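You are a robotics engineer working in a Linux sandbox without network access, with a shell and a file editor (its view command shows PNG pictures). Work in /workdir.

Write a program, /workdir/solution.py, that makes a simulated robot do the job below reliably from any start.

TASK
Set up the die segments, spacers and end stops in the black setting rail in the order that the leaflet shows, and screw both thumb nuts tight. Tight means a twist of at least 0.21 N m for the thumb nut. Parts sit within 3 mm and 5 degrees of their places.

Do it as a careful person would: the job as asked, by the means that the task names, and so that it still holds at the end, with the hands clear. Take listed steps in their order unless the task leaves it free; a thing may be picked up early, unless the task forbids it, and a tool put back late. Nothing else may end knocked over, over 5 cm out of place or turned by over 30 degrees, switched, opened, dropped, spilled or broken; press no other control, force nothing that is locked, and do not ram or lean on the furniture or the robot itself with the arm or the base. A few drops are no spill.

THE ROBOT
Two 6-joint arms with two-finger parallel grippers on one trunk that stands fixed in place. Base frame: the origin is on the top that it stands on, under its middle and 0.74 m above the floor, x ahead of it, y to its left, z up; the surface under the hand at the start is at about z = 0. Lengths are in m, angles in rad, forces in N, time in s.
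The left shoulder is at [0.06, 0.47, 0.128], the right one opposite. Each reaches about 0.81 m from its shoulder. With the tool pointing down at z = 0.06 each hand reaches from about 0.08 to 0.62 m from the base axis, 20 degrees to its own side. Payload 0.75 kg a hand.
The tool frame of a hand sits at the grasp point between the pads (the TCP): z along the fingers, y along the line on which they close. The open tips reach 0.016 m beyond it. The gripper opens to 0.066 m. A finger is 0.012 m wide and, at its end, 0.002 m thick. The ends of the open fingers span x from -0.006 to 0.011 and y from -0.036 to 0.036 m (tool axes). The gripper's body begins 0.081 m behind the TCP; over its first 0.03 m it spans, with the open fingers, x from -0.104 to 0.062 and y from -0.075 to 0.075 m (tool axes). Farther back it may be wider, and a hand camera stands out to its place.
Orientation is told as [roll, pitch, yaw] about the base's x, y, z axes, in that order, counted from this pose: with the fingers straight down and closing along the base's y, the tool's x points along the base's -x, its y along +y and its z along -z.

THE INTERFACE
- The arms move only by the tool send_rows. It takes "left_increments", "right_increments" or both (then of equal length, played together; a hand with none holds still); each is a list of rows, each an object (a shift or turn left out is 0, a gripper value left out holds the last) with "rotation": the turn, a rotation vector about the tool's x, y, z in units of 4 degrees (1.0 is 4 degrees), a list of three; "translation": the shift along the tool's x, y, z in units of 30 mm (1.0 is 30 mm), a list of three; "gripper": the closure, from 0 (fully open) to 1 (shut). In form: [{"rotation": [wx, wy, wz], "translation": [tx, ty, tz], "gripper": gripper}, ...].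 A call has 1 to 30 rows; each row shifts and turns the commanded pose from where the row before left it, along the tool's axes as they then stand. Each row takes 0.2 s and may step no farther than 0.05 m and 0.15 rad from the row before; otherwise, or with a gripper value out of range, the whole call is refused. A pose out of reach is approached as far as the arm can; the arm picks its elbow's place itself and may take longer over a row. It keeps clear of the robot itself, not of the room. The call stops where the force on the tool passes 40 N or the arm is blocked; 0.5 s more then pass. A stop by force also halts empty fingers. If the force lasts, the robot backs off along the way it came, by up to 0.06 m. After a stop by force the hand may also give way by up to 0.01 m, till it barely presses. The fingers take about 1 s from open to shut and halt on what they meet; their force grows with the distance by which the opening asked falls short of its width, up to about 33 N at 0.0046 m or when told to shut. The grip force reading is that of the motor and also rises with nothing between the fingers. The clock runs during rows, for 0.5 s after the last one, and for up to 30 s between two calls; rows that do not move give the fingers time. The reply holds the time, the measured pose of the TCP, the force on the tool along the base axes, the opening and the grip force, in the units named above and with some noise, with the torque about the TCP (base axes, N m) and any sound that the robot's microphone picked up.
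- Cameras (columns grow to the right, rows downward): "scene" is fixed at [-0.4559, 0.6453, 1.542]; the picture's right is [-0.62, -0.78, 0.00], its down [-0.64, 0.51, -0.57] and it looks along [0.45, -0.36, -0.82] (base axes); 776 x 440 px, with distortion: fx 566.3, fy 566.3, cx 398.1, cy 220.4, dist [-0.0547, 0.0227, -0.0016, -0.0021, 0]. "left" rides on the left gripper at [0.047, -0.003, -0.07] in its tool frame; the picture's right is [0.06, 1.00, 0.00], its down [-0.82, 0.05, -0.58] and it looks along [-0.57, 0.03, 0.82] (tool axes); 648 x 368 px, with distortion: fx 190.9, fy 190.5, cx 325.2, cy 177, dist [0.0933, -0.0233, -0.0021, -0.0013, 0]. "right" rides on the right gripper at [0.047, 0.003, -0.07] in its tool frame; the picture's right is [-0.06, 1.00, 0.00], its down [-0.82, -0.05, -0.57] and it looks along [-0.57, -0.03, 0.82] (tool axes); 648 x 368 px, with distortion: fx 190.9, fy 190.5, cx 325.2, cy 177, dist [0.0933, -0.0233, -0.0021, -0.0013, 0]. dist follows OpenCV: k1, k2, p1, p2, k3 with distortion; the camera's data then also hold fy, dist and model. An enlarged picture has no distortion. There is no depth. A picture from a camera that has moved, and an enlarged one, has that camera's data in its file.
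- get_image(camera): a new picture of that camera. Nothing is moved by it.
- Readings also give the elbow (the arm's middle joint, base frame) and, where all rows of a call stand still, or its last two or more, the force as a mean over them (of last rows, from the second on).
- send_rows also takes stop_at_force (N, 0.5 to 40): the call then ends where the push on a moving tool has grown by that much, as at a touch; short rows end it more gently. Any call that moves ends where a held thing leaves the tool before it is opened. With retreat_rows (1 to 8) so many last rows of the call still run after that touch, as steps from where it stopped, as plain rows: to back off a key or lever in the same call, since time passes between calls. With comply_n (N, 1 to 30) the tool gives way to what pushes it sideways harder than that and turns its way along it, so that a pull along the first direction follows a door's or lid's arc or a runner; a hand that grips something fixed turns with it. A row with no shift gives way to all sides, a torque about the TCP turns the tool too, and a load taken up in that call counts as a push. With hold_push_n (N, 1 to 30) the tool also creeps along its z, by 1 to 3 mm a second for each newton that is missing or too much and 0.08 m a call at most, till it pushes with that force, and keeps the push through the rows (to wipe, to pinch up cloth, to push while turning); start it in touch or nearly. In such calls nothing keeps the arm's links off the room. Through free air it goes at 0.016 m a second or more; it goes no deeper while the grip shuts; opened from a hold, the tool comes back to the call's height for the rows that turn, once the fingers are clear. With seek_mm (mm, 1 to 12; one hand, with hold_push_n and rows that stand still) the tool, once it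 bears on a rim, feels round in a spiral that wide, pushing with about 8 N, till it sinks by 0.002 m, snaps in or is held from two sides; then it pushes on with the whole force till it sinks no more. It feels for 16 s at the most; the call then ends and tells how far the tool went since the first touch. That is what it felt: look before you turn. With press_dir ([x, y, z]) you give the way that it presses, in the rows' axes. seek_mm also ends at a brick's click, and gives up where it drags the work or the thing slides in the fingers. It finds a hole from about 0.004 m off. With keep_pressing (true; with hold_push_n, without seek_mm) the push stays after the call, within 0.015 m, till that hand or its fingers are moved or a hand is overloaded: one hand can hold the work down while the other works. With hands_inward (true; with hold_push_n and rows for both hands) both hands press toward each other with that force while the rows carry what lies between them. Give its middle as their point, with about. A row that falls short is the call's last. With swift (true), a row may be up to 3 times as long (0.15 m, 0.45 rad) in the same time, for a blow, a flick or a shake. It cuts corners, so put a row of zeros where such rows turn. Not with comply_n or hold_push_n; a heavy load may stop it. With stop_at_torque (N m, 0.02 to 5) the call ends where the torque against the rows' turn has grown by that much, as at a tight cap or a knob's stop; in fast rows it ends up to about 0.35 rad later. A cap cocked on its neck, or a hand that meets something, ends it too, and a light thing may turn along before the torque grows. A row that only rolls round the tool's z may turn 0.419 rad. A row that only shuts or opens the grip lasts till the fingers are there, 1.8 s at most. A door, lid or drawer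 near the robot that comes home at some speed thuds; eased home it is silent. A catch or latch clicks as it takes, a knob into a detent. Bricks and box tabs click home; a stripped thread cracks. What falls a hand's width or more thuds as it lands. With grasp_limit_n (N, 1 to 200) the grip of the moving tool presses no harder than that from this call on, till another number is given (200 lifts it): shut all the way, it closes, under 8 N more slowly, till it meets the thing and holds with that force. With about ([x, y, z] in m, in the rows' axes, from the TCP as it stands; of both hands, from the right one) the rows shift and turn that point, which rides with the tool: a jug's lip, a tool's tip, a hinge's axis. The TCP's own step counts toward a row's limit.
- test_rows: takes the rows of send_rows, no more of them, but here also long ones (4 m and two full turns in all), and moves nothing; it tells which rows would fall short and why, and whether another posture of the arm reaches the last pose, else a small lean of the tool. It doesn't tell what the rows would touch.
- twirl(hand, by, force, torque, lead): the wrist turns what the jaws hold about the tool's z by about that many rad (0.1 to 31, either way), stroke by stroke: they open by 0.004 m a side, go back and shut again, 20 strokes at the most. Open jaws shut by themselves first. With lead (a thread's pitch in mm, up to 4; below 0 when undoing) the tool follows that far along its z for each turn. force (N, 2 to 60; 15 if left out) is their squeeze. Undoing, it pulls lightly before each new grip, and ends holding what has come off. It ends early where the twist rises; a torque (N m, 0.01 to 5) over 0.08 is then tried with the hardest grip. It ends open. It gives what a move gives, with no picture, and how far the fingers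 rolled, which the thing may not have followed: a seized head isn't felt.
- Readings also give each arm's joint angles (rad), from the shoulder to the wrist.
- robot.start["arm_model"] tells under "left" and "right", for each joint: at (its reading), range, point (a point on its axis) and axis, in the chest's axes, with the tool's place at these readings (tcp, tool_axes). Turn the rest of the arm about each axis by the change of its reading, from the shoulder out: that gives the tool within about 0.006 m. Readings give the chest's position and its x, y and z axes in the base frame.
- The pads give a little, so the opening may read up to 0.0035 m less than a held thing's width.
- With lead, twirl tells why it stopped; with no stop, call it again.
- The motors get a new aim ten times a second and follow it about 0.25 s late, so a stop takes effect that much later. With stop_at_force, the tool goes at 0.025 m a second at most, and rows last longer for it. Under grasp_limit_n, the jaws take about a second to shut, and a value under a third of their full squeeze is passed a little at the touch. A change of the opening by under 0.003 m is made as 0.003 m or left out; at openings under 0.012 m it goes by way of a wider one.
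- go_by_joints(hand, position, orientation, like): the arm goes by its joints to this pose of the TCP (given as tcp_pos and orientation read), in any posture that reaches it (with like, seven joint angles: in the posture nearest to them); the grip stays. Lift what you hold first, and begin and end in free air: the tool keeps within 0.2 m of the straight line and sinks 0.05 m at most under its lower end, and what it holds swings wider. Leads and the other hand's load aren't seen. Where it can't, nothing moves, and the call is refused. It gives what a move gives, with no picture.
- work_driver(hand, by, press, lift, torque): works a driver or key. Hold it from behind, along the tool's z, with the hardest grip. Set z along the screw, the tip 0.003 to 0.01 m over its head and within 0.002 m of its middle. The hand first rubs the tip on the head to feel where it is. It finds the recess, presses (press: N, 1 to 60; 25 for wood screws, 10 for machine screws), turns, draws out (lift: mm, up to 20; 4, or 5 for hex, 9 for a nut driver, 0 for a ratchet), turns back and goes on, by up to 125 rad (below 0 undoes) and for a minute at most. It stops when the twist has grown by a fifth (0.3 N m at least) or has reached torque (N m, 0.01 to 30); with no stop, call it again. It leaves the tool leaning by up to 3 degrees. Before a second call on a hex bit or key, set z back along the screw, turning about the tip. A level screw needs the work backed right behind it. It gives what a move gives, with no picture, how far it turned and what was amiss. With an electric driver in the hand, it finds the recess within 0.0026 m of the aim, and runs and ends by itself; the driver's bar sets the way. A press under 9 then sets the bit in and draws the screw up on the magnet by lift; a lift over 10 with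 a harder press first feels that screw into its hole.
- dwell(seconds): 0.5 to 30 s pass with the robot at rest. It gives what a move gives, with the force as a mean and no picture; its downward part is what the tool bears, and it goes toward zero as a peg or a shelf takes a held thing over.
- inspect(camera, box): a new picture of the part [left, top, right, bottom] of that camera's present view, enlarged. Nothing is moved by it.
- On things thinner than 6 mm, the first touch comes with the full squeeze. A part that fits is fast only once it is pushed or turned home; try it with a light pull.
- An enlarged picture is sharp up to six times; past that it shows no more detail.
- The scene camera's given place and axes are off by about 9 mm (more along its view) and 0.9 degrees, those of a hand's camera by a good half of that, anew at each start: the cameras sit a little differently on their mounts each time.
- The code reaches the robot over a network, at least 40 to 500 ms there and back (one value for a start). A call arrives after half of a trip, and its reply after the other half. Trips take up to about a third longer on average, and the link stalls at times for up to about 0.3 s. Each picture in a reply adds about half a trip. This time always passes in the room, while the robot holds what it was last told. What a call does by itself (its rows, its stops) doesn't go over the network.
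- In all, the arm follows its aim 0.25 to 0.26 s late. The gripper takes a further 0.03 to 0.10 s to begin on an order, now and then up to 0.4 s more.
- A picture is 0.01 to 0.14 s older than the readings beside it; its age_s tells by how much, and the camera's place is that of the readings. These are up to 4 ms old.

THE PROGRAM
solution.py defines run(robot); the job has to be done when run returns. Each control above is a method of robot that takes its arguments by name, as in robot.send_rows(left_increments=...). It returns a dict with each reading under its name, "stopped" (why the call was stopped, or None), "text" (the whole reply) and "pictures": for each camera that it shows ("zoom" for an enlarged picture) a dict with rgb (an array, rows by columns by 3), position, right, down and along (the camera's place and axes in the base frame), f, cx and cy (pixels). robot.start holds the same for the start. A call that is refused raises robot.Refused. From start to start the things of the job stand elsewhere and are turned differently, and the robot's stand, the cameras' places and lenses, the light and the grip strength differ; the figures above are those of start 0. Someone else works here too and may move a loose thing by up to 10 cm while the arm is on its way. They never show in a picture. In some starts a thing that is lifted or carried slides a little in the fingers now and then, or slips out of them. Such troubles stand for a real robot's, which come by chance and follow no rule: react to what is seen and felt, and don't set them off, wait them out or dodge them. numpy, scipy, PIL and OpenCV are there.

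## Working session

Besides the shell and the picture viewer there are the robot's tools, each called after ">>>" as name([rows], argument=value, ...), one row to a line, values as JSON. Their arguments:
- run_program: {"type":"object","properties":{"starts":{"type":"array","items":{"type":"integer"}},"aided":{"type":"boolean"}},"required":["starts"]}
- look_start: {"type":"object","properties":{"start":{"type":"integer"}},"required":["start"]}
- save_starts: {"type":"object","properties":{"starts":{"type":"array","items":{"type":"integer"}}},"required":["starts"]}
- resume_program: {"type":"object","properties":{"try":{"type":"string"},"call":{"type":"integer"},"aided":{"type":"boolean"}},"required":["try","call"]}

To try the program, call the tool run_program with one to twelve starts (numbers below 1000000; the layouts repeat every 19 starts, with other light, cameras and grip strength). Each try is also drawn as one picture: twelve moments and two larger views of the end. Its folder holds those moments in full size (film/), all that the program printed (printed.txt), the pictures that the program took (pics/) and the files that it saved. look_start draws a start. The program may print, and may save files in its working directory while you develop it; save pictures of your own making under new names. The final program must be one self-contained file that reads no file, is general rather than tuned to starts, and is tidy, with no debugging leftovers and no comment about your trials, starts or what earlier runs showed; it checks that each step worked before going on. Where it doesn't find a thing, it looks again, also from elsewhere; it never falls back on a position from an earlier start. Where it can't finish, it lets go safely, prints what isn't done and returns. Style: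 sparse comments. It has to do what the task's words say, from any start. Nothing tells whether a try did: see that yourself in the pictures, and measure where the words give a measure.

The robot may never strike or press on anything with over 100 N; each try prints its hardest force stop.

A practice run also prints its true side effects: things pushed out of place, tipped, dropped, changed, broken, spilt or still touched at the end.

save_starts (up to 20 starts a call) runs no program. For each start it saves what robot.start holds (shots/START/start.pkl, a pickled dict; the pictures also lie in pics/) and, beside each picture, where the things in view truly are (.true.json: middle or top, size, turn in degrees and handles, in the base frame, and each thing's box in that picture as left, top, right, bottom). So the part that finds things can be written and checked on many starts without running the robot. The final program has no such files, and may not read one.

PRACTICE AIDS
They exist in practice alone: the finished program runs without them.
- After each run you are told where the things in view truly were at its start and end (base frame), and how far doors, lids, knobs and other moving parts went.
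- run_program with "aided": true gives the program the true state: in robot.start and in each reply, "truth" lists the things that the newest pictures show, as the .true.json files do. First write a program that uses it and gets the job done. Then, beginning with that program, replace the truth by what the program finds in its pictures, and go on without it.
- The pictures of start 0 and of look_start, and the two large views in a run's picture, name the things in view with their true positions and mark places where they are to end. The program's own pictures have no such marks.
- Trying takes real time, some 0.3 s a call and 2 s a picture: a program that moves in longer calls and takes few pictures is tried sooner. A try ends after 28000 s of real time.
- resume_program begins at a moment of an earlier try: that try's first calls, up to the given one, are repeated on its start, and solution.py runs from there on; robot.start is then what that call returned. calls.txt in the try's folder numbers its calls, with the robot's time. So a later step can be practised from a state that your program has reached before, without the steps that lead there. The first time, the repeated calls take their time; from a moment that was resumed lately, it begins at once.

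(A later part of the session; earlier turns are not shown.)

```bash
cd /workdir && cat w/src/d_find.py w/src/e_arm.py
```

```text
# ---------------------------------------------------------------- finding the parts

# How much a pixel's paint speaks for a surface of some paint; None stands for any other pixel.
PLAIN_ODDS = {"dark": {"dark": 1, "table": -2, None: -0.6},
              "yellow": {"yellow": 2, "table": -1.5, None: -1},
              "orange": {"orange": 2, "table": -2, None: -1}}
LUMP_ODDS = {"dark": 1, "yellow": 1.5, "blue": 2.5, "green": 2.5, "orange": 1.5, "table": -3, None: -1}


def odds_map(masks, odds):
    return np.select([masks[paint] for paint in odds if paint], [odds[paint] for paint in odds if paint],
                     odds[None]).astype(np.float32)


def look_up(image, uv):
    return image[tuple(np.rint(uv[:, ::-1]).astype(int).T)]


def backed(view, points, bodies):
    """Whether known things, or the room beyond the table, lie behind the points."""
    rays = points - view.eye
    ground = view.eye + rays * view.eye[2] / np.maximum(-rays[:, 2:], 1)
    found = ((ground[:, :2] < TABLE[0]) | (ground[:, :2] > TABLE[1])).any(1)
    for body in bodies:
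        found[~found] = Body(body.shape, body.T, 1.5).hides(view.eye, ground[~found])
    return found


def find_leaflet(views):
    xs, ys = np.arange(-600, 600, 3.0), np.arange(30, 380, 3.0)
    plan = lattice(xs, ys, [0.0])
    bare = np.zeros(len(plan), np.float32)
    for view in views:
        seen = view.sees(plan)
        bare[seen] += look_up(paints(view.rgb, view.table)["table"], view.project(plan[seen]))
    bare = np.minimum(bare, 3).reshape(len(xs), len(ys)).T
    rim = np.r_[lattice(spread(-210, 210, 10), [0]), lattice([-210, 210], spread(0, 100, 10))]
    outward = np.where(np.abs(rim[:, :1]) < 210, (0, -6), np.sign(rim) * (6, 0))
    places, best = lattice(spread(-300, 300, 4), spread(70, 260, 3)), []
    for yaw in np.arange(-20, 21) * DEG:
        outer, inner = (pick(bare, (places[:, None] + (rim + s * outward) @ turn(z=-yaw)[:2, :2] - plan[0, :2]) / 3)
                        for s in (1, -1))
        score = (outer - inner).sum(1)
        best.append((score.max(), yaw, *places[score > score.max() - 3].mean(0)))
    _, yaw, x, y = max(best)
    return Body(LEAFLET, pose((x, y, 0), turn(z=yaw)))


def find_lumps(views, known, nearest):
    """Points, with their weights, that the views show to be filled and no known body explains."""
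    cells = lattice(np.arange(-594, 595, 6.0), np.arange(nearest, 330, 6.0), np.arange(9, 70, 7.5))
    maps = [odds_map(paints(view.rgb, view.table), LUMP_ODDS) for view in views]
    for bodies in ((), known):
        for body in bodies:
            cells = cells[body.distance(cells) > 4]
        score = np.zeros(len(cells))
        for view, odds in zip(views, maps):
            seen = view.sees(cells, bodies)
            votes = look_up(odds, view.project(cells[seen]))
            if bodies:
                votes[(votes == 1) & backed(view, cells[seen], bodies)] = 0.5
                alike = [body for body in bodies if body.shape.colour in PLAIN_ODDS]
                votes[(votes > 0) & backed(view, cells[seen], alike)] = 0
            else:
                votes[votes == -1] = 0
            score[seen] += votes * np.minimum(350 / norm(cells[seen] - view.eye), 1)
        cells, score = cells[score > 1.2], score[score > 1.2]
    return cells, score


def densest(cells, weights):
    """The middle and weight of the heaviest lump."""
    index = np.rint((cells[:, :2] - cells[:, :2].min(0)) / 6).astype(int)
    plan = np.zeros(index.max(0) + 1)
    np.add.at(plan, tuple(index.T), weights)
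    middle = cells[ndimage.gaussian_filter(plan, 1.5, mode="constant")[tuple(index.T)].argmax()]
    for _ in range(2):
        near = norm(cells[:, :2] - middle[:2]) < 25
        middle = np.average(cells[near], 0, weights[near])
    return middle, weights[near].sum()


class Patch:
    """What a view shows round a point, redrawn to scale as edge directions and paints."""

    CELL, HALF, SHIFT = 1.5, 46, 14

    def __init__(self, view, middle, known):
        self.view, self.range = view, norm(middle - view.eye)
        along = unit(middle - view.eye)
        right = unit(np.cross(view.T[:3, 1], along))
        self.middle, self.axes = middle, np.c_[right, np.cross(along, right), along]
        self.size = 2 * self.HALF + 1
        steps = (np.arange(3 * self.size) - 3 * self.HALF - 1) * self.CELL / 3
        points = (middle + lattice(steps, steps) @ self.axes.T[1::-1]).reshape(len(steps), -1, 3)
        uv, points = view.project(points), points[1::3, 1::3].reshape(-1, 3)
        blur = max(0.3 * view.f / self.range, 0.5)
        self.shown = view.sees(points).reshape(self.size, -1)
        self.clear = view.sees(points, known).reshape(self.size, -1)
        self.backed = backed(view, points, known).reshape(self.size, -1)
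        self.masks = paints(pick(cv2.GaussianBlur(view.rgb, (0, 0), blur), uv), view.table)
        tones = pick(view.tones(blur), uv)
        gx, gy = cv2.Sobel(tones, -1, 1, 0) / 8, cv2.Sobel(tones, -1, 0, 1) / 8
        energy = (gx * gx + gy * gy).mean(2) + 8
        self.edges = [self._shrink(cv2.GaussianBlur(part.mean(2) / energy, (0, 0), 1.2)) * self.shown
                      for part in (gx * gx - gy * gy, 2 * gx * gy)]

    def _shrink(self, image):
        return cv2.resize(image, (self.size, self.size), interpolation=cv2.INTER_AREA)

    def amount(self, paint):
        """The area near the middle that has this paint."""
        return (self._shrink(np.float32(self.masks[paint])) * self.clear)[16:-16, 16:-16].sum() * self.CELL ** 2

    def paint_odds(self, shape):
        plain = self._shrink(odds_map(self.masks, PLAIN_ODDS[shape.colour]))
        plain[(plain > 0) & self.backed] *= 0.4 if shape.colour == "dark" else 1
        band = self._shrink(odds_map(self.masks, {shape.band or "dark": 3, None: -1.5}))
        return plain * self.clear, band * self.clear

    def flatten(self, offsets):
        local = offsets @ self.axes
        return local[..., :2] * self.range / (self.range + local[..., 2:]) / self.CELL

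    def match(self, shape, turns, shifts):
        """Scores of the shape for each turn and each shift of its middle."""
        points, ways, skin, banded, edge_shown, area = shape.aspects
        aspect = (-self.axes[:, 2] @ turns @ ASPECTS.T).argmax(1)
        edge_uv, ahead, skin_uv = (self.flatten(p @ turns.transpose(0, 2, 1)) for p in (points, points + ways, skin))
        tx, ty = np.moveaxis(ahead - edge_uv, -1, 0)
        length = 22 * edge_shown[aspect] / (np.hypot(tx, ty) + 1e-6)
        room = self.HALF - self.SHIFT
        side = 2 * room + 1
        edge_at, skin_at = ((np.clip(np.rint(uv), -room, room).astype(int) + room) @ (1, side)
                            for uv in (edge_uv, skin_uv))
        columns = np.c_[edge_at, edge_at + side ** 2, skin_at + (2 + banded) * side ** 2]
        weights = np.c_[(ty * ty - tx * tx) * length, -2 * tx * ty * length, area[aspect]].astype(np.float32)
        used = weights != 0
        templates = sparse.csr_matrix((weights[used], columns[used], np.r_[0, used.sum(1).cumsum()]),
                                      (len(turns), 4 * side ** 2))
        width = 2 * self.SHIFT + 1
        windows = sliding_window_view(np.float32([*self.edges, *self.paint_odds(shape)]), (width, width), (1, 2))
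        moved = np.clip(np.rint(self.flatten(shifts)), -self.SHIFT, self.SHIFT).astype(int) + self.SHIFT
        return (templates @ windows.reshape(-1, width ** 2))[:, moved @ (1, width)]

    def paint_score(self, body):
        """The evidence of the paints for a body, and the most that there could be."""
        _, _, skin, banded, _, area = body.shape.aspects
        area = area[(-self.axes[:, 2] @ body.T[:3, :3] @ ASPECTS.T).argmax()]
        uv = np.clip(self.flatten(at(body.T, skin + body.shape.middle) - self.middle) + self.HALF, 0, self.size - 1)
        plain, band = (look_up(odds, uv) for odds in self.paint_odds(body.shape))
        return np.where(banded, band, plain) @ area, look_up(self.clear, uv) @ area


def rests(shape):
    """The ways in which a shape can lie on the table."""
    sides = [np.eye(3), turn(x=np.pi), turn(x=np.pi / 2 + shape.lean)]
    return sides if shape is NUT else sides + [turn(y=np.pi / 2)]


RESTING, LEANING = ("upright", "lying"), ("leaning",)


@lru_cache(maxsize=None)
def trial_turns(shape, posture):
    yaws = np.array([turn(z=a) for a in np.arange(0, 360, 6) * DEG])
    distinct = yaws[:1 if shape is NUT else 30]
    if posture == "upright":
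        return distinct
    if posture == "lying":
        return np.concatenate([(yaws if rest[2, 2] > -0.9 else distinct) @ rest for rest in rests(shape)[1:]])
    return np.concatenate([rot(unit(np.cross(EZ, up)) * np.arccos(up[2])) @ distinct[::2] for up in sphere(320)])


def plausible(body, others):
    """Whether the body neither floats nor lies inside something. An arm's base is only roughly known."""
    points = at(body.T, [*body.shape.cloud, body.shape.middle])
    near = [other for other in others if other.distance(body.middle[None]) < body.shape.radius]
    gap = min([points[:, 2].min()] + [other.distance(points).min() for other in near if other.shape is not PEDESTAL])
    return -3.5 < gap < (35 if any(other.shape is PEDESTAL for other in near) else 3.5)


def likely_bodies(patches, shapes, posture):
    """The best few distinct guesses at what the patches show."""
    middle, shifts = patches[0].middle, lattice(*[np.arange(-20, 21, 2.0)] * 3)
    shifts = shifts[norm(shifts) < 21]
    guesses = []
    for shape in shapes:
        every = trial_turns(shape, posture)
        for turns in np.array_split(every, len(every) // 1000 + 1):
            score = sum(patch.match(shape, turns, shifts) for patch in patches)
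            depth = (turns[:, 2] @ (np.concatenate(shape.corners) - shape.middle).T).min(1)
            score[depth[:, None] + middle[2] + shifts[:, 2] < -3] = -1e6
            for i in np.argsort(-score.max(1))[:6]:
                T = pose(middle + shifts[score[i].argmax()], turns[i]) @ pose(-shape.middle)
                guesses.append((score[i].max(), Body(shape, T)))
    guesses.sort(key=lambda guess: -guess[0])
    chosen = []
    for score, guess in guesses:
        rivals = [body for body in chosen if body.shape is guess.shape]
        if score > 0.6 * guesses[0][0] and len(rivals) < 3 and all(
                np.abs(rival.distance(at(guess.T, guess.shape.cloud))).max() > 5 for rival in rivals):
            chosen.append(guess)
    return chosen[:5 if posture == "upright" else 10]


def identify(middle, views, known, shapes, postures):
    """The part that best explains what the views show near a point, or None."""
    ball = middle + 25 * sphere(40) * (1, 1, 0.6) + 5 * EZ
    worth = [(view.sees(ball, known).mean() - 0.45) * view.f / norm(middle - view.eye) for view in views]
    views = [views[i] for i in np.argsort(worth)[::-1][:5] if worth[i] > max(0.04, 0.15 * max(worth))]
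    if len(views) < 2:
        return None
    patches = [Patch(view, middle, known) for view in views]
    shapes = [shape for shape in shapes if sum(patch.amount(shape.band or shape.colour) for patch in patches) > 30]
    best, fits = None, []
    for posture in postures:
        slack = [4] * 3 + [0.15 if posture == "leaning" else 0.05] * 3
        for guess in likely_bodies(patches, shapes, posture):
            fit = Fit(guess.shape, guess.T, views, known, slack, (4, 2.5, 1.5, 0.8))
            evidence, area = np.sum([patch.paint_score(fit) for patch in patches], 0)
            fit.paint = evidence / (area + 1)  #D
            fit.merit = evidence + area * (3 * (fit.support - 0.35) - 1.5 * (not plausible(fit, known)))
            fits.append(fit)
        best = max(fits, key=lambda fit: fit.merit, default=None)
        if best and best.merit > 0 and best.support > 0.58:
            break
    if best: best.fits = fits  #D
    log_identify(middle, views, best, postures[0])  #D
    return Body(best.shape, best.T) if best and best.merit > 0 and best.support > 0.42 else None
# ---------------------------------------------------------------- the arms

UPPER_ARM, FOREARM, HAND = np.array([59.55, 0, 300]), 300.0, 199.7
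DOWN = np.diag([-1.0, 1, -1])
JOINT_LOW = np.array([-2.0, -1.5, 0.52, -1.5, 0.3, -2.85])
JOINT_HIGH = np.array([2.0, 1.18, 2.9, 1.5, 2.12, 2.85])
FULL_OPENING = 66.0
UPPER_LINK = Shape("upper arm").box((-30, 30), (-45, 45), (0, 300)).box((-30, 90), (-45, 45), (260, 335))
LOWER_LINK = Shape("forearm").box((-30, 30), (-40, 40), (0, 320))
PALM = Shape("palm").box((-40, 40), (-78, 78), (-125, -60)).box((-108, 35), (-35, 35), (-220, -100))


def chain(q):
    """Frames of the upper arm, forearm and flange, from the shoulder."""
    upper = pose(R=rot(q[0] * EZ) @ rot(q[1] * EY))
    lower = upper @ pose(UPPER_ARM, rot(q[2] * EY))
    wrist = lower @ pose(FOREARM * EZ, rot(q[3] * EZ) @ rot(q[4] * EY) @ rot(q[5] * EZ))
    return upper, lower, wrist @ pose(HAND * EZ)


def unchain(T):
    """Joint angles for flange poses; out of reach, the elbow comes out straight."""
    wrist = T[..., :3, 3] - HAND * T[..., :3, 2]
    upper, span = norm(UPPER_ARM), norm(wrist)
    heading, lean = np.arctan2(wrist[..., 1], wrist[..., 0]), np.arccos(wrist[..., 2] / span)
    back, ahead = np.arccos(np.clip([(upper ** 2 + span ** 2 - FOREARM ** 2) / (2 * upper * span),
                                     (FOREARM ** 2 + span ** 2 - upper ** 2) / (2 * FOREARM * span)], -1, 1))
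    shoulder = lean - back - np.arctan2(UPPER_ARM[0], UPPER_ARM[2])
    M = Rotation.from_euler("ZY", np.stack([heading, lean + ahead], -1)).inv().as_matrix() @ T[..., :3, :3]
    return np.stack([heading, shoulder, lean + ahead - shoulder, np.arctan2(M[..., 1, 2], M[..., 0, 2]),
                     np.arccos(np.clip(M[..., 2, 2], -1, 1)), np.arctan2(M[..., 2, 1], -M[..., 2, 0])], -1)


def arc(start, goal, pace=40.0, detour=(0, 0, 0)):
    """Joint angles on a way round the arm's base that does not wind up the wrist."""
    ends = []
    for q in (start, goal):
        T = pose(R=rot(-q[0] * EZ)) @ chain(q)[2]
        ends.append(np.r_[T[:3, 3], T[:3, 2], q[0], q[5]])

    def between(share):
        state = ends[0] + share * (ends[1] - ends[0])
        z = unit(state[3:6])
        x = unit(np.cross(EY, z))
        place = state[:3] + np.multiply(detour, 1 - (2 * share - 1) ** 4)
        q = unchain(pose(R=rot(state[6] * EZ)) @ pose(place, np.c_[x, np.cross(z, x), z]))
        return np.r_[q[:5], state[7]]

    knots = [chain(between(share))[2] for share in np.linspace(0, 1, 21)]
    steps = np.array([apart(b, a) for a, b in zip(knots, knots[1:])])
    rows = np.r_[0, np.maximum(norm(steps[:, :3]) / pace, norm(steps[:, 3:]) / 0.125).cumsum() + 1e-6]
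    speeds = np.r_[0.4, np.ones(int(rows[-1])), 0.5, 0.15]
    shares = np.interp(speeds.cumsum() / speeds.sum(), rows / rows[-1], np.linspace(0, 1, 21))
    return [between(share) for share in shares]


class Calibration:
    """Where an arm truly is: base pose, joint offsets, wrist sag, camera mount and fingers."""

    SLACK = np.r_[[40] * 3, 0.007, 0.007, 0.1, 0.01, 0.007, 0.007, 0.05, 0.05, 0.02,
                  [6] * 3, [0.01] * 3, 0.002, 0.002, [0.5] * 3]

    def __init__(self, base, mount):
        self.base0, self.mount0 = base, mount
        self.camera_in_tool = mount
        self.sightings = []
        self._adopt(np.zeros(len(self.SLACK)))

    def _adopt(self, x):
        self.x = x
        self.base = nudge(self.base0, x[:6], self.base0[:3, 3])
        self.mount = nudge(self.mount0, x[12:18], self.mount0[:3, 3])

    def rebase(self, base):
        self.base0 = base
        self._adopt(self.x)

    def _bend(self, q):
        slope = q[1] + q[2]
        roll = np.sin(slope) * np.sin(q[3]) * np.sin(q[4])
        pitch = np.sin(slope) * np.cos(q[3]) * np.cos(q[4]) + np.cos(slope) * np.sin(q[4])
        return self.x[6:12] + (0, 0, 0, self.x[18] * roll, self.x[19] * pitch, 0)

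    def _stretch(self, upper, lower):
        return pose(self.x[20] * upper[:3, 2] + self.x[21] * lower[:3, 2] + self.x[22] * upper[:3, 1])

    def flange(self, q):
        upper, lower, flange = chain(q + self._bend(q))
        return self.base @ self._stretch(upper, lower) @ flange

    def camera(self, q):
        return self.flange(q) @ self.mount

    def tool(self, q):
        return self.camera(q) @ inv(self.camera_in_tool)

    def joints(self, tool):
        flange = inv(self.base) @ tool @ self.camera_in_tool @ inv(self.mount)
        q = unchain(inv(self._stretch(*chain(unchain(flange))[:2])) @ flange)
        return q - self._bend(q - self.x[6:12])

    def add(self, view, fit):
        floor = np.diag([0.25 ** 2] * 3 + [0.001 ** 2] * 3)
        covariance = np.linalg.inv(fit.information + 1e-6 * np.eye(6)) + floor
        self.sightings.append((view.q, inv(fit.T) @ view.T, np.linalg.cholesky(np.linalg.inv(covariance)).T))

    def solve(self):
        qs, seen, weights = map(np.array, zip(*self.sightings))

        def misses(scaled):
            self._adopt(scaled * self.SLACK)
            cameras = np.array([self.camera(q) for q in qs])
            turns = rotvec(cameras[:, :3, :3] @ seen[:, :3, :3].transpose(0, 2, 1))
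            errors = (weights @ np.c_[cameras[:, :3, 3] - seen[:, :3, 3], turns][..., None])[..., 0]
            return np.r_[(errors / (1 + (errors ** 2).sum(1, keepdims=True) / 25) ** 0.25).ravel(), scaled]

        best = least_squares(misses, self.x / self.SLACK, method="lm", ftol=1e-4).x
        return norm(misses(best)[:-len(best)].reshape(-1, 6))


class Friction:
    """Learns by how much each joint's command has to lead it, either way."""

    def __init__(self):
        self.trim = np.zeros((6, 2))
        self.doubt = np.tile(np.diag([0.004 ** 2, 0.003 ** 2]), (6, 1, 1))

    def lead(self, q, way):
        load = max(5.1 * np.sin(q[1] + 0.2) + 3.5 * np.sin(q[1] + q[2]), 0)
        middle = np.array([0, 0.002 - 0.0018 * load, 0, 0, 0, 0]) + self.trim[:, 0]
        half = np.array([0.0025, 0.006 + 0.0018 * load, 0.01, 0.004, 0.004, 0.003]) + self.trim[:, 1]
        return middle + way * np.maximum(half, 0.001)

    def forget(self, middle, half=0.0):
        self.doubt = self.doubt + np.diag([middle ** 2, half ** 2])

    def learn(self, way, shortfall):
        for j in np.flatnonzero(np.abs(way) > 0.9):
            row = np.array([1, way[j]])
            gain = self.doubt[j] @ row / (row @ self.doubt[j] @ row + 0.0025 ** 2)
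            self.trim[j] += gain * np.clip(shortfall[j], -0.04, 0.04)
            self.doubt[j] -= np.outer(gain, row @ self.doubt[j])


class Arm:
    def __init__(self, robot, side):
        self.robot, self.side = robot, side
        self.sign = 1 if side == "left" else -1
        start = robot.start
        self.shoulder = pose(1000 * np.add(start["chest position"], start["arm_model"][side]["point"][1]))
        self.other = self.park = self.held = None
        self.friction = Friction()
        self.note(start)
        self.command = self.read
        view = View(start["pictures"][side])
        self.lens, self.table = start["pictures"][side], view.table_colour()
        self.cal = Calibration(self.shoulder, inv(self.read) @ view.read)

    def note(self, reply):
        side = self.side
        if side + "_tcp_pos" in reply:
            self.read = pose(1000 * np.array(reply[side + "_tcp_pos"]), turn(*reply[side + "_orientation"]) @ DOWN)
            self.q = unchain(inv(self.shoulder) @ self.read)
            self.opening = 1000 * reply[side + "_gripper_width"]
            self.force = np.array(reply[side + "_wrist_force"])  #D
            self.twist = -self.read[:3, 2] @ reply[side + "_moment"]

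    def call(self, control, **arguments):
        reply = getattr(self.robot, control)(**arguments)
        self.note(reply)
        self.other.note(reply)
        log_call(self, control, arguments, reply)  #D
        return reply

    @property
    def tool(self):
        return self.cal.tool(self.q)

    @property
    def base(self):
        return self.cal.base[:3, 3]

    def strain(self, tools):
        """How awkward the tool poses are for the arm; infinite where it would be at a limit."""
        cal = self.cal
        q = unchain(inv(cal.base) @ tools @ cal.camera_in_tool @ inv(cal.mount)) - cal.x[6:12]
        cost = 2.5 * np.maximum(1 - q[..., 2], 0) + 2 * np.maximum(0.6 - q[..., 4], 0) + 0.4 * np.abs(q[..., 3])
        return np.where(((q > JOINT_LOW) & (q < JOINT_HIGH)).all(-1), cost + 0.02 * q[..., 5] ** 2, np.inf)

    def eased(self, tool):
        """The tool pose, leaning outward as far as the arm needs to reach it."""
        axis = unit(np.cross(tool[:3, 3] - self.base, EZ))
        while self.cal.joints(tool)[2] < 0.65:
            tool = nudge(tool, np.r_[np.cross(axis, EZ), 0.02 * axis * (tool[2, 2] < -0.5)], tool[:3, 3])
        return tool

    def bodies(self):
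        upper, lower, _ = chain(self.q)
        return [Body(UPPER_LINK, self.cal.base @ upper), Body(LOWER_LINK, self.cal.base @ lower),
                Body(PALM, self.tool), Body(make_fingers(round(self.opening)), self.tool, 3)]

    def send(self, rows, **options):
        """Plays rows; tells whether the torque stopped them. After a stop they count from the measured pose."""
        for i in range(0, len(rows), 30):
            reply = self.call("send_rows", **{self.side + "_increments": rows[i:i + 30]}, **options)
            stopped = reply["stopped"] or ("out of reach" if "out of reach" in reply["text"] else None)
            if stopped:
                self.command = self.read
                self.friction.trim[:, 0] = 0
                self.friction.forget(0.006)
                if "stop_at_torque" in options and "torque" in stopped:
                    return True
                raise Failed(f"the {self.side} arm: {stopped}")
        return False

    def play(self, commands, rest=0, opening=None, **options):
        """Sends the arm through these joint angles."""
        rows = []
        for q in commands:
            goal = self.shoulder @ chain(q)[2]
            step = apart(goal, self.command)
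            count = int(max(norm(step[:3]) / 48, norm(step[3:]) / 0.145)) + 1
            for _ in range(count):
                shift, spin = step.reshape(2, 3) / count @ self.command[:3, :3]
                rows.append({"translation": (shift / 30).tolist(), "rotation": (spin / (4 * DEG)).tolist()})
                self.command = nudge(self.command, step / count, self.command[:3, 3])
            self.command = goal
        if opening is not None:
            rows = rows or [{}]
            rows[0]["gripper"] = float(np.clip(1 - opening / FULL_OPENING, 0, 1))
        self.send(rows + [{"translation": [0, 0, 0]}] * rest, **options)

    def open(self, opening=FULL_OPENING):
        self.play([], opening=opening)

    def shut(self, force=200):
        self.play([], 1, opening=0, grasp_limit_n=force)

    def roll(self, angle, pace=0.4, **options):
        count = int(abs(angle) / pace) + 1
        self.command = self.command @ pose(R=turn(z=angle))
        return self.send([{"rotation": [0, 0, float(angle / count / (4 * DEG))]}] * count, **options)

    def follow(self, path, rest=0, free=True, **options):
        """Moves along joint goals, leading each joint by its friction."""
        commands, last = [], self.q
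        for q in path:
            way = np.clip((q - last) / 0.0015, -1, 1)
            commands.append(q + self.friction.lead(q, way))
            last = q
        travelled = min(np.abs(last - self.q).max(), 1)
        self.friction.forget(0.0007 + 0.003 * travelled, 0.0005 + 0.002 * travelled)
        self.play(commands, rest, **options)
        if free:
            self.friction.learn(way, last - self.q)

    def swing(self, goal, detour=(0, 0, 0)):
        if self.held:
            self.follow(arc(self.q, goal, 28, detour), 1)
        else:
            self.follow(arc(self.q, goal, 40, detour), 1, opening=FULL_OPENING)

    def glide(self, *tools, pace=12.0, free=True):
        """Moves the tool in straight lines."""
        path = []
        for start, end in zip((self.tool, *tools), tools):
            step = apart(end, start)
            count = int(max(norm(step[:3]) / pace, norm(step[3:]) / 0.08)) + 1
            path += [self.cal.joints(nudge(start, step * (i + 1) / count, start[:3, 3])) for i in range(count)]
        self.follow(path, int(len(path) > 1), free)

    def settle(self, tool, point, across, height, tries=8, free=True):
        """Corrects until a point that rides with the tool is where the pose puts it; gives the miss."""
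        for attempt in range(tries + 1):
            now = self.tool
            miss = at(tool, point) - at(now, point)
            log('    settle', miss, rotvec(tool @ inv(now)) / DEG, (self.cal.joints(tool) - self.q) * 1000, self.force)  #D
            near = norm(miss[:2]) < across * (1 + 0.1 * attempt) and abs(miss[2]) < height
            if attempt == tries or near and norm(rotvec(tool @ inv(now))) < 1.2 * DEG:
                return miss
            self.glide(tool, free=free)

    def photo(self, target=None, radius=50.0):
        """A picture of the hand's camera, enlarged round the target if there is one."""
        if target is None:
            view = View(self.call("get_image", camera=self.side)["pictures"][self.side])
            colour = view.table_colour()
            self.table = self.table if colour is None else colour
        else:
            lens = self.lens
            local = at(inv(self.cal.camera(self.q)), target + radius * sphere(30))
            flat = np.clip(local[:, :2] / np.maximum(local[:, 2:], 10), (-1.5, -1), (1.5, 1))
            flat *= 1 + np.polyval([lens["dist"][1], lens["dist"][0], 0], (flat ** 2).sum(1))[:, None]
            uv, size = flat * lens["f"] + (lens["cx"], lens["cy"]), np.array(lens["rgb"].shape[1::-1])
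            low = np.clip(uv.min(0), 0, size - 40)
            box = [int(v) for v in (*low, *np.clip(uv.max(0), low + 40, size))]
            view = View(self.call("inspect", camera=self.side, box=box)["pictures"]["zoom"])
        view.q = unchain(inv(self.shoulder) @ view.read @ inv(self.cal.mount0))
        view.table = self.table
        self.register(view)
        log_view(self, view)  #D
        return view

    def register(self, view):
        view.T = self.cal.camera(view.q)
        view.screens = [Body(make_fingers(round(self.opening)), self.cal.tool(view.q), 1.0),
                        Body(UPPER_LINK, self.cal.base @ chain(view.q)[0]), *self.other.bodies()]

    def find_fingers(self, views):
        """Measures where the camera sits relative to the open fingers."""
        fingers = make_fingers(FULL_OPENING)
        for view in views:
            view.T, view.screens = self.cal.mount0, []
        shifts = np.array([pose(p) for p in lattice(*[spread(-16, 16, 1.6)] * 2, spread(-15, 15, 3))])
        guesses = best_poses(Body(fingers, pose(4 * EX)), shifts, views, 3.0, 3)
        fit = max((Fit(fingers, T, views, (), [10] * 3 + [0.01] * 3, (3, 1.5, 0.7, 0.4)) for T in guesses),
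                  key=lambda fit: fit.support)
        self.cal.camera_in_tool = inv(fit.T) @ self.cal.mount0
        return fit.support
```

```bash
cd /workdir && cat w/src/g_cal.py w/src/h_plan.py w/src/i_bench.py
```

```text
# ---------------------------------------------------------------- calibration

# Hand poses of the left arm, in the robot's axes: x from the rail, y, z, and roll, pitch, yaw in degrees.
SURVEY = [(-60, 70, 190, -10, -25, -10), (-10, 110, 180, -15, 10, -100), (-150, 90, 180, 0, 15, -70),
          (-130, 230, 150, 10, -20, 15), (20, 230, 190, 0, -15, 40), (-110, 330, 200, -15, 10, 50),
          (-20, 300, 140, 10, 20, -110), (50, 380, 200, 15, 10, -150), (40, 520, 180, -10, -15, -95),
          (-80, 500, 220, 0, 0, -25)]
PARK = (-40, 590, 230, 0, 0, -10)


def station(arm, rail_x, x, y, z, roll, pitch, yaw):
    """Joint angles for a pose given for the left arm in the robot's axes, mirrored for the right."""
    s = arm.sign
    T = pose((max(rail_x + x, 170), s * y, z), turn(s * roll * DEG, pitch * DEG, s * yaw * DEG) @ DOWN)
    while (q := unchain(inv(arm.shoulder) @ T))[2] < 0.6:
        T = pose(10 * unit(arm.shoulder[:3, 3] - T[:3, 3]) * (1, 1, 0)) @ T
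    return q


def finger_photo(arm):
    return arm.photo(at(arm.tool, (0, 0, 12)), 30)


def find_rail(arm):
    """Puts the arm's base roughly into the rail's frame; gives the views that it took of the fingers."""
    finger_views = []
    for x, y in ((280, 190), (220, 240), (340, 240), (260, 320)):
        arm.swing(station(arm, 0, x, y, 285, 0, 0, 0))
        finger_views.append(finger_photo(arm))
        arm.find_fingers(finger_views)
        view = arm.photo()
        view.screens = view.screens[:1]
        if view.table is None:
            continue
        fit = max((fit_fixture(view, T, 0.04) for T in fixture_guesses(view)), key=lambda fit: fit.support)
        if fit.support > 0.4 and fit.count > 300:
            heading = np.arctan2(fit.T[1, 0], fit.T[0, 0])
            level = turn(z=heading)
            rail = pose((view.eye - level @ at(inv(fit.T), view.eye)) * (1, 1, 0), level)
            arm.cal.rebase(inv(rail) @ arm.shoulder)
            arm.register(view)
            view.screens = view.screens[:1]
            arm.cal.add(view, fit_fixture(view, inv(rail) @ fit.T, 0.012))
            arm.cal.solve()
            return view, finger_views
    raise Failed("the setting rail was not found")


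def calibrate(arm):
    """Looks over the arm's half of the table, refining its calibration; gives the views."""
    view, finger_views = find_rail(arm)
    views = [view]
    for number, place in enumerate(SURVEY):
        arm.swing(station(arm, (arm.shoulder @ inv(arm.cal.base))[0, 3], *place))
        views.append(arm.photo())
        views[-1].screens = views[-1].screens[:2]
        fit = fit_fixture(views[-1], np.eye(4), 0.06 if len(arm.cal.sightings) < 4 else 0.024)
        if fit.support > 0.35 and fit.count > 150:
            arm.cal.add(views[-1], fit)
            arm.cal.solve()
        if number in (2, 5):
            finger_views.append(finger_photo(arm))
    if arm.find_fingers(finger_views) < 0.4 or (arm.cal.solve() < 8).sum() < 6:
        raise Failed(f"the {arm.side} arm could not be calibrated")
    arm.park = station(arm, (arm.shoulder @ inv(arm.cal.base))[0, 3], *PARK)
    arm.swing(arm.park)
    return views




# ---------------------------------------------------------------- grips and regrips

PAD_DEPTH, NUT_OFFSET, CARRY_HEIGHT, FAR, REGRIP_COST = 8.0, 2.0, 112.0, 30.0, 2.5


@lru_cache(maxsize=None)
def hand_cloud(opening):
    """Points round the hand, with more margin the farther they lie from the fingertips."""
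    levels = ((16, -5, 5, 0, 2), (8, -8, 7, 1, 5), (0, -11, 8, 2, 8), (-12, -16, 11, 3, 14),
              (-25, -20, 13, 4, 21), (-40, -27, 20, 6, 34), (-58, -33, 23, 8, 36))
    points = [lattice(spread(x0, x1, 14), s * (opening / 2 + spread(y0, y1, 14)), [z])
              for z, x0, x1, y0, y1 in levels for s in (1, -1)]
    points += [lattice(spread(-42, 42, 28), spread(-80, 80, 27), [-76]), lattice([-42, 42], [-80, 80], [-125]),
               lattice([40, 68], [-25, 0, 25], [-58, -100]), lattice([-110, -75], [-40, 0, 40], [-100, -160]),
               circle(48, -185, 8), circle(48, -245, 8)]
    return np.concatenate(points)


def placed(poses, points):
    return points @ poses[..., :3, :3].swapaxes(-1, -2) + poses[..., None, :3, 3]


def clearances(points, bodies, far=FAR):
    """Each point's distance from the bodies, if less than far."""
    flat = points.reshape(-1, 3)
    gaps, low, high = np.full(len(flat), far), flat.min(0), flat.max(0)
    for body in bodies:
        box = at(body.T, lattice(*body.shape.bounds.T))
        if (box.min(0) - far < high).all() and (box.max(0) + far > low).all():
            near = ((flat > box.min(0) - far) & (flat < box.max(0) + far)).all(1)
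            gaps[near] = np.minimum(gaps[near], body.distance(flat[near]))
    return gaps.reshape(points.shape[:-1])


def way_out(tools):
    """The direction between the fingers that is nearest to straight up."""
    return unit(EZ - tools[..., :3, 1] * tools[..., 2:3, 1])


def backed_off(tools, distance):
    moved = tools.copy()
    moved[..., :3, 3] += np.asarray(distance)[..., None] * way_out(tools)
    return moved


def grip_width(shape, grip):
    if shape is NUT:
        return 29.5
    if abs(grip[0, 1]) > 0.7:
        return np.ptp(shape.bounds[:, 0])
    return {"yellow": 16.0, "blue": 20.0, "green": 24.0}.get(shape.band, 26.0)


@lru_cache(maxsize=None)
def grips_for(shape):
    """Tool poses in a part's frame."""
    height, rise, aside = {NUT: (12, 2, 0), SPACER: (27, 4, 5), STOP: (30, 10, 4)}.get(shape, (31, 15, 4))
    grips = []
    for yaw, tilt in lattice(np.arange(0, 360, 30 if shape is NUT else 90), np.arange(0, 360, 10)) * DEG:
        pad = pose((aside * np.sin(tilt), 0, height + rise * np.cos(tilt)), turn(y=tilt) @ DOWN)
        grips.append(pose(R=turn(z=yaw)) @ pad @ pose((NUT_OFFSET * (shape is NUT), 0, -PAD_DEPTH)))
    return np.array(grips)


def grip_costs(arm, shape, places, grips, obstacles, lift=32.0):
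    """The cost of each grip on a part at each place."""
    tools = places[:, None] @ grips
    lean = np.arccos(np.clip(-tools[..., 2, 2], -1, 1))
    cost = np.where((lean < 62 * DEG) & (np.abs(tools[..., 2, 1]) < 0.8), 0.6 * lean + lean ** 2, np.inf)
    for distance in (0, lift):
        alive = np.isfinite(cost)
        if alive.any():
            cost[alive] += arm.strain(backed_off(tools[alive], distance)) / 2
    widths = np.array([grip_width(shape, grip) for grip in grips])
    for width in set(widths):
        alive = np.isfinite(cost) & (widths == width)
        if alive.any():
            points = placed(tools[alive], hand_cloud(width + 8))
            points = np.concatenate([points, points[:, :24] + 16 * way_out(tools[alive])[:, None]], 1)
            gap = np.minimum(clearances(points, obstacles), points[..., 2]).min(1)
            cost[alive] += np.where(gap > 0.5, 4 / np.clip(gap, 0.5, 12), np.inf)
    return cost


def free_spots(arms, obstacles):
    """Some roomy spots on the table, most of them where both arms reach."""
    between = (arms[0].base + arms[1].base) / 2 * (1, 1, 0)
    spots = lattice(np.arange(-420, 421, 12.0), np.arange(between[1] + 50, 130, 12.0), [0])
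    room = clearances(spots + 5 * EZ, obstacles, 75.0)
    chosen = []
    for anchor in ((0, 120), (0, 170), (60, 130), (-60, 130), (170, 150), (-170, 150), (280, 150), (-280, 150)):
        worth = np.where(room > 38, room - 0.25 * norm(spots - between - (*anchor, 0)), -np.inf)
        if np.isfinite(worth.max()):
            chosen.append(spots[worth.argmax()])
            room[norm(spots - chosen[-1]) < 40] = 0
    return chosen


def resting_places(shape, spot):
    places = []
    for rest, yaw in itertools.product(rests(shape), np.arange(0, 360, 20) * DEG):
        if rest[2, 2] > -0.9 and not (shape is NUT and rest[2, 2] > 0.9 and yaw):
            T = pose(spot, turn(z=yaw) @ rest) @ pose(-shape.middle)
            places.append(pose(-at(T, np.concatenate(shape.corners))[:, 2].min() * EZ) @ T)
    return np.array(places)


class Route:
    """Plans how a part gets home: with one grip, or by way of spots on the table."""

    def __init__(self, arms, shape, home, obstacles):
        self.arms, self.shape, self.obstacles = arms, shape, obstacles
        self.grips = grips_for(shape)
        self.homes = np.array([home @ pose(R=turn(z=yaw * DEG)) for yaw in range(0, 360, 30 if shape is NUT else 180)])

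    def costs(self, arm, places, grips):
        return grip_costs(arm, self.shape, places, grips, self.obstacles)

    def home_costs(self, arm, grips):
        lean = np.arccos(np.clip(-grips[:, 2, 2], -1, 1))
        fitting = lean < 9 * DEG if self.shape is NUT else np.abs(grips[:, 1, 1]) > 0.9
        cost = grip_costs(arm, self.shape, self.homes, grips, self.obstacles, 90 if self.shape is STOP else 32)
        return np.where(fitting, cost + 2 * lean ** 2, np.inf)

    @cached_property
    def stages(self):
        """Places on the table, spot by spot, and the cost of getting home from each."""
        spots = [resting_places(self.shape, spot) for spot in free_spots(self.arms, self.obstacles)]
        if not spots:
            raise Failed("there is no room on the table")
        costs = np.hstack([np.vstack([self.costs(arm, places, self.grips) for places in spots]) for arm in self.arms])
        onward = np.concatenate([self.home_costs(arm, self.grips).min(0) for arm in self.arms])
        for _ in range(3):
            remaining = REGRIP_COST + (costs + onward).min(1)
            onward = np.minimum(onward, (costs + remaining[:, None]).min(0))
        return spots, remaining, onward.reshape(2, -1)

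    def pickings(self, T):
        """Arms and grips for the part at T, the best first."""
        here = np.array([self.costs(arm, T[None], self.grips)[0] for arm in self.arms])
        total = here + [self.home_costs(arm, self.grips).min(0) for arm in self.arms]
        if total.min() > REGRIP_COST + 3:
            total = here + self.stages[2]
        for side, index in zip(*np.unravel_index(np.argsort(total, None), total.shape)):
            if np.isfinite(total[side, index]):
                log('  picking', self.arms[side].side, 'cost', here[side, index], total[side, index], 'grip z', self.grips[index][:3, 2], 'y', self.grips[index][:3, 1])  #D
                yield self.arms[side], self.grips[index]

    def destination(self, arm):
        """Where the part in the arm's hand is best taken, and whether that is home."""
        grip = inv(arm.held.T)[None]
        direct = self.home_costs(arm, grip)[:, 0]
        if direct.min() > REGRIP_COST + 2:
            spots, remaining, _ = self.stages
            staged = np.concatenate([self.costs(arm, places, grip)[:, 0] for places in spots]) + np.minimum(remaining, 99)
            log('  destination', direct.min(), staged.min())  #D
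            if staged.min() < direct.min():
                return np.concatenate(spots)[staged.argmin()], False
        if not np.isfinite(direct.min()):
            raise Failed(f"the {self.shape.name} cannot be put anywhere")
        return self.homes[direct.argmin()], True


# ---------------------------------------------------------------- keeping track of the table

def above(arm, tool):
    """A pose over the given one in which the hand and its load clear everything on the table."""
    points = hand_cloud(FULL_OPENING)
    if arm.held:
        points = np.r_[points, at(arm.held.T, arm.held.shape.cloud)]
    for _ in range(2):
        tool = arm.eased(pose(max(CARRY_HEIGHT - at(tool, points)[:, 2].min(), 0) * EZ) @ tool)
    return tool


class Bench:
    """What stands where, and the arms' ways round it."""

    def __init__(self, robot):
        self.arms = left, right = Arm(robot, "left"), Arm(robot, "right")
        left.other, right.other = right, left
        self.fixed, self.parts, self.strangers = [RAIL, *RACKS], [], []
        self.wanted = Counter()

    def explore(self):
        left, right = self.arms
        right.swing(station(right, 340, *PARK))
        seen = {arm: calibrate(arm) for arm in self.arms}
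        for arm, views in seen.items():
            for view in views:
                arm.register(view)
        views = seen[left] + seen[right]
        self.leaflet = find_leaflet(views)
        self.fixed += [self.leaflet, Body(POST, pose((left.cal.base @ inv(left.shoulder))[:3, 3] * (1, 1, 0)))]
        self.fixed += [Body(PEDESTAL, pose(arm.base * (1, 1, 0))) for arm in self.arms]
        return views

    def known(self, but=None):
        return [body for body in self.fixed + self.parts if body is not but]

    def obstacles(self, but=None):
        return self.known(but) + [Body(STRANGER, pose(middle * (1, 1, 0))) for middle, mass in self.strangers if mass > 200]

    def missing(self):
        return list(self.wanted - Counter(part.shape for part in self.parts))

    def rise(self, arm):
        tool = arm.tool
        top = above(arm, tool)
        height = top[2, 3] - tool[2, 3]
        if height > 8:
            arm.glide(backed_off(tool, min(height, 30)), top, pace=20)

    def park(self, arm):
        if np.abs(arm.q - arm.park).max() > 0.1:
            self.travel(arm, arm.cal.tool(arm.park), alone=False)

    def travel(self, arm, tool, alone=True):
        if alone:
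            self.park(arm.other)
        self.rise(arm)
        goal, obstacles = arm.cal.joints(tool), self.obstacles() + arm.other.bodies()
        points = hand_cloud(FULL_OPENING)
        if arm.held:
            points = np.r_[points, at(arm.held.T, arm.held.shape.cloud)]

        def worth(detour):
            path = arc(arm.q, goal, 30, detour)
            gaps = clearances(placed(np.array([arm.cal.tool(q) for q in path]), points), obstacles).min(1)
            return -(np.maximum(18 - gaps, 0) ** 2).sum() - 0.1 * norm(detour) - 1e4 * (min(q[2] for q in path) < 0.4)

        detours = ((0, 0, 0), (-50, 0, 20), (-110, 0, 50), (-170, 0, 110), (70, 0, 30))
        arm.swing(goal, max(detours, key=worth))

    def viewpoints(self, arm, point):
        """Costs, tool poses and directions from which the arm can look at a point."""
        camera = arm.cal.camera_in_tool[:3, 3]
        ray = unit((8, 0, 16) - camera)
        tools, directions = [], []
        for heading, slope, yaw in lattice(np.arange(0, 360, 30), [48, 68], np.arange(0, 360, 30)) * DEG:
            direction, R = turn(y=-slope, z=heading)[:, 0], turn(z=yaw) @ DOWN
            R = rot(unit(np.cross(direction, R @ ray)) * np.arccos(-direction @ R @ ray)) @ R
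            tools.append(pose(point + 235 * direction - R @ camera, R))
            directions.append(direction)
        tools = np.array(tools)
        points = placed(tools, hand_cloud(FULL_OPENING))
        safe = (clearances(points, self.obstacles() + arm.other.bodies()) > 22).all(1) & (points[..., 2] > 105).all(1)
        cost = np.where(safe, arm.strain(tools) + np.arccos(np.clip(-tools[:, 2, 2], -1, 1)), np.inf)
        for body in self.fixed[3:]:
            cost[body.hides(point + 10 * EZ, point + 235 * np.array(directions))] += 3
        return cost, tools, np.array(directions)

    def look_round(self, point, count=3):
        """Wide and enlarged views of a point from several sides."""
        options = {arm: self.viewpoints(arm, point) for arm in self.arms}
        arm = max(self.arms, key=lambda arm: (options[arm][0] < 2.5).sum())
        cost, tools, directions = options[arm]
        views = []
        while len(views) < 2 * count and np.isfinite(cost.min()):
            best = (cost + 0.2 * norm(rotvec(tools @ inv(arm.tool)))).argmin()
            self.travel(arm, tools[best])
            views += [arm.photo(), arm.photo(point, 55)]
            likeness = directions @ directions[best]
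            cost = np.where(likeness > np.cos(22 * DEG), np.inf, cost + 4 * np.maximum(likeness - 0.6, 0))
        return views

    def survey(self):
        views = []
        for arm in self.arms:
            self.park(arm.other)
            self.park(arm)
            for place in SURVEY[::-1]:
                self.travel(arm, arm.cal.tool(station(arm, (arm.shoulder @ inv(arm.cal.base))[0, 3], *place)))
                views.append(arm.photo())
        return views

    def vanished(self, views):
        """Forgets the parts in whose place the views show bare table, and gives them."""
        tables = [(view, paints(view.rgb, view.table)["table"]) for view in views if view.valid is not None]
        gone = []
        for part in self.parts:
            core = part.middle + 0.5 * (at(part.T, part.shape.cloud[::4]) - part.middle)
            shares = [look_up(table, view.project(core[view.sees(core)])).sum() / len(core)
                      for view, table in tables if norm(part.middle - view.eye) < 450]
            if max(shares, default=0) > 0.6:
                gone.append(part)
                log('  vanished', part.shape.name, part.middle, shares)  #D
        self.parts = [part for part in self.parts if part not in gone]
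        return gone

    def admit(self, part):
        alike = [other for other in self.parts if other.shape is part.shape]
        if len(alike) >= max(self.wanted[part.shape], 1):
            self.parts.remove(min(alike, key=lambda other: norm(other.middle - part.middle)))
        self.parts.append(part)

    def take_stock(self, views):
        """Identifies what the views show beyond the known things; notes the rest as strangers."""
        self.vanished(views)
        wide = [view for view in views if view.valid is not None]
        for least in (150, 30):
            cells, weights = find_lumps(wide, self.known(), self.arms[0].base[1] - 40)
            self.strangers = []
            while len(cells) and (lump := densest(cells, weights))[1] > least:
                part = identify(lump[0], views, self.known(), PARTS, RESTING) if self.missing() or lump[1] > 150 else None
                left = norm(cells[:, :2] - lump[0][:2]) > (8 if part else 25)
                if part:
                    self.admit(part)
                    left &= part.distance(cells) > 12
                else:
                    self.strangers.append(lump)
                cells, weights = cells[left], weights[left]
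        log('  stock', len(self.parts), 'missing', [shape.name for shape in self.missing()], 'strangers', self.strangers)  #D

    def search(self, views):
        """Takes stock, and looks more closely at strangers while a part is missing."""
        examined = []
        self.take_stock(views)
        while self.missing() and len(examined) < 5:
            fresh = [middle for middle, _ in self.strangers if all(norm(middle - old) > 15 for old in examined)]
            if not fresh:
                break
            examined.append(fresh[0])
            views = views + self.look_round(fresh[0])
            self.take_stock(views)
            for middle, _ in self.strangers:
                if self.missing() and norm(middle - fresh[0]) < 45:
                    part = identify(middle, views, self.known(), self.missing(), LEANING)
                    if part:
                        self.admit(part)
                        self.take_stock(views)
                        break
```

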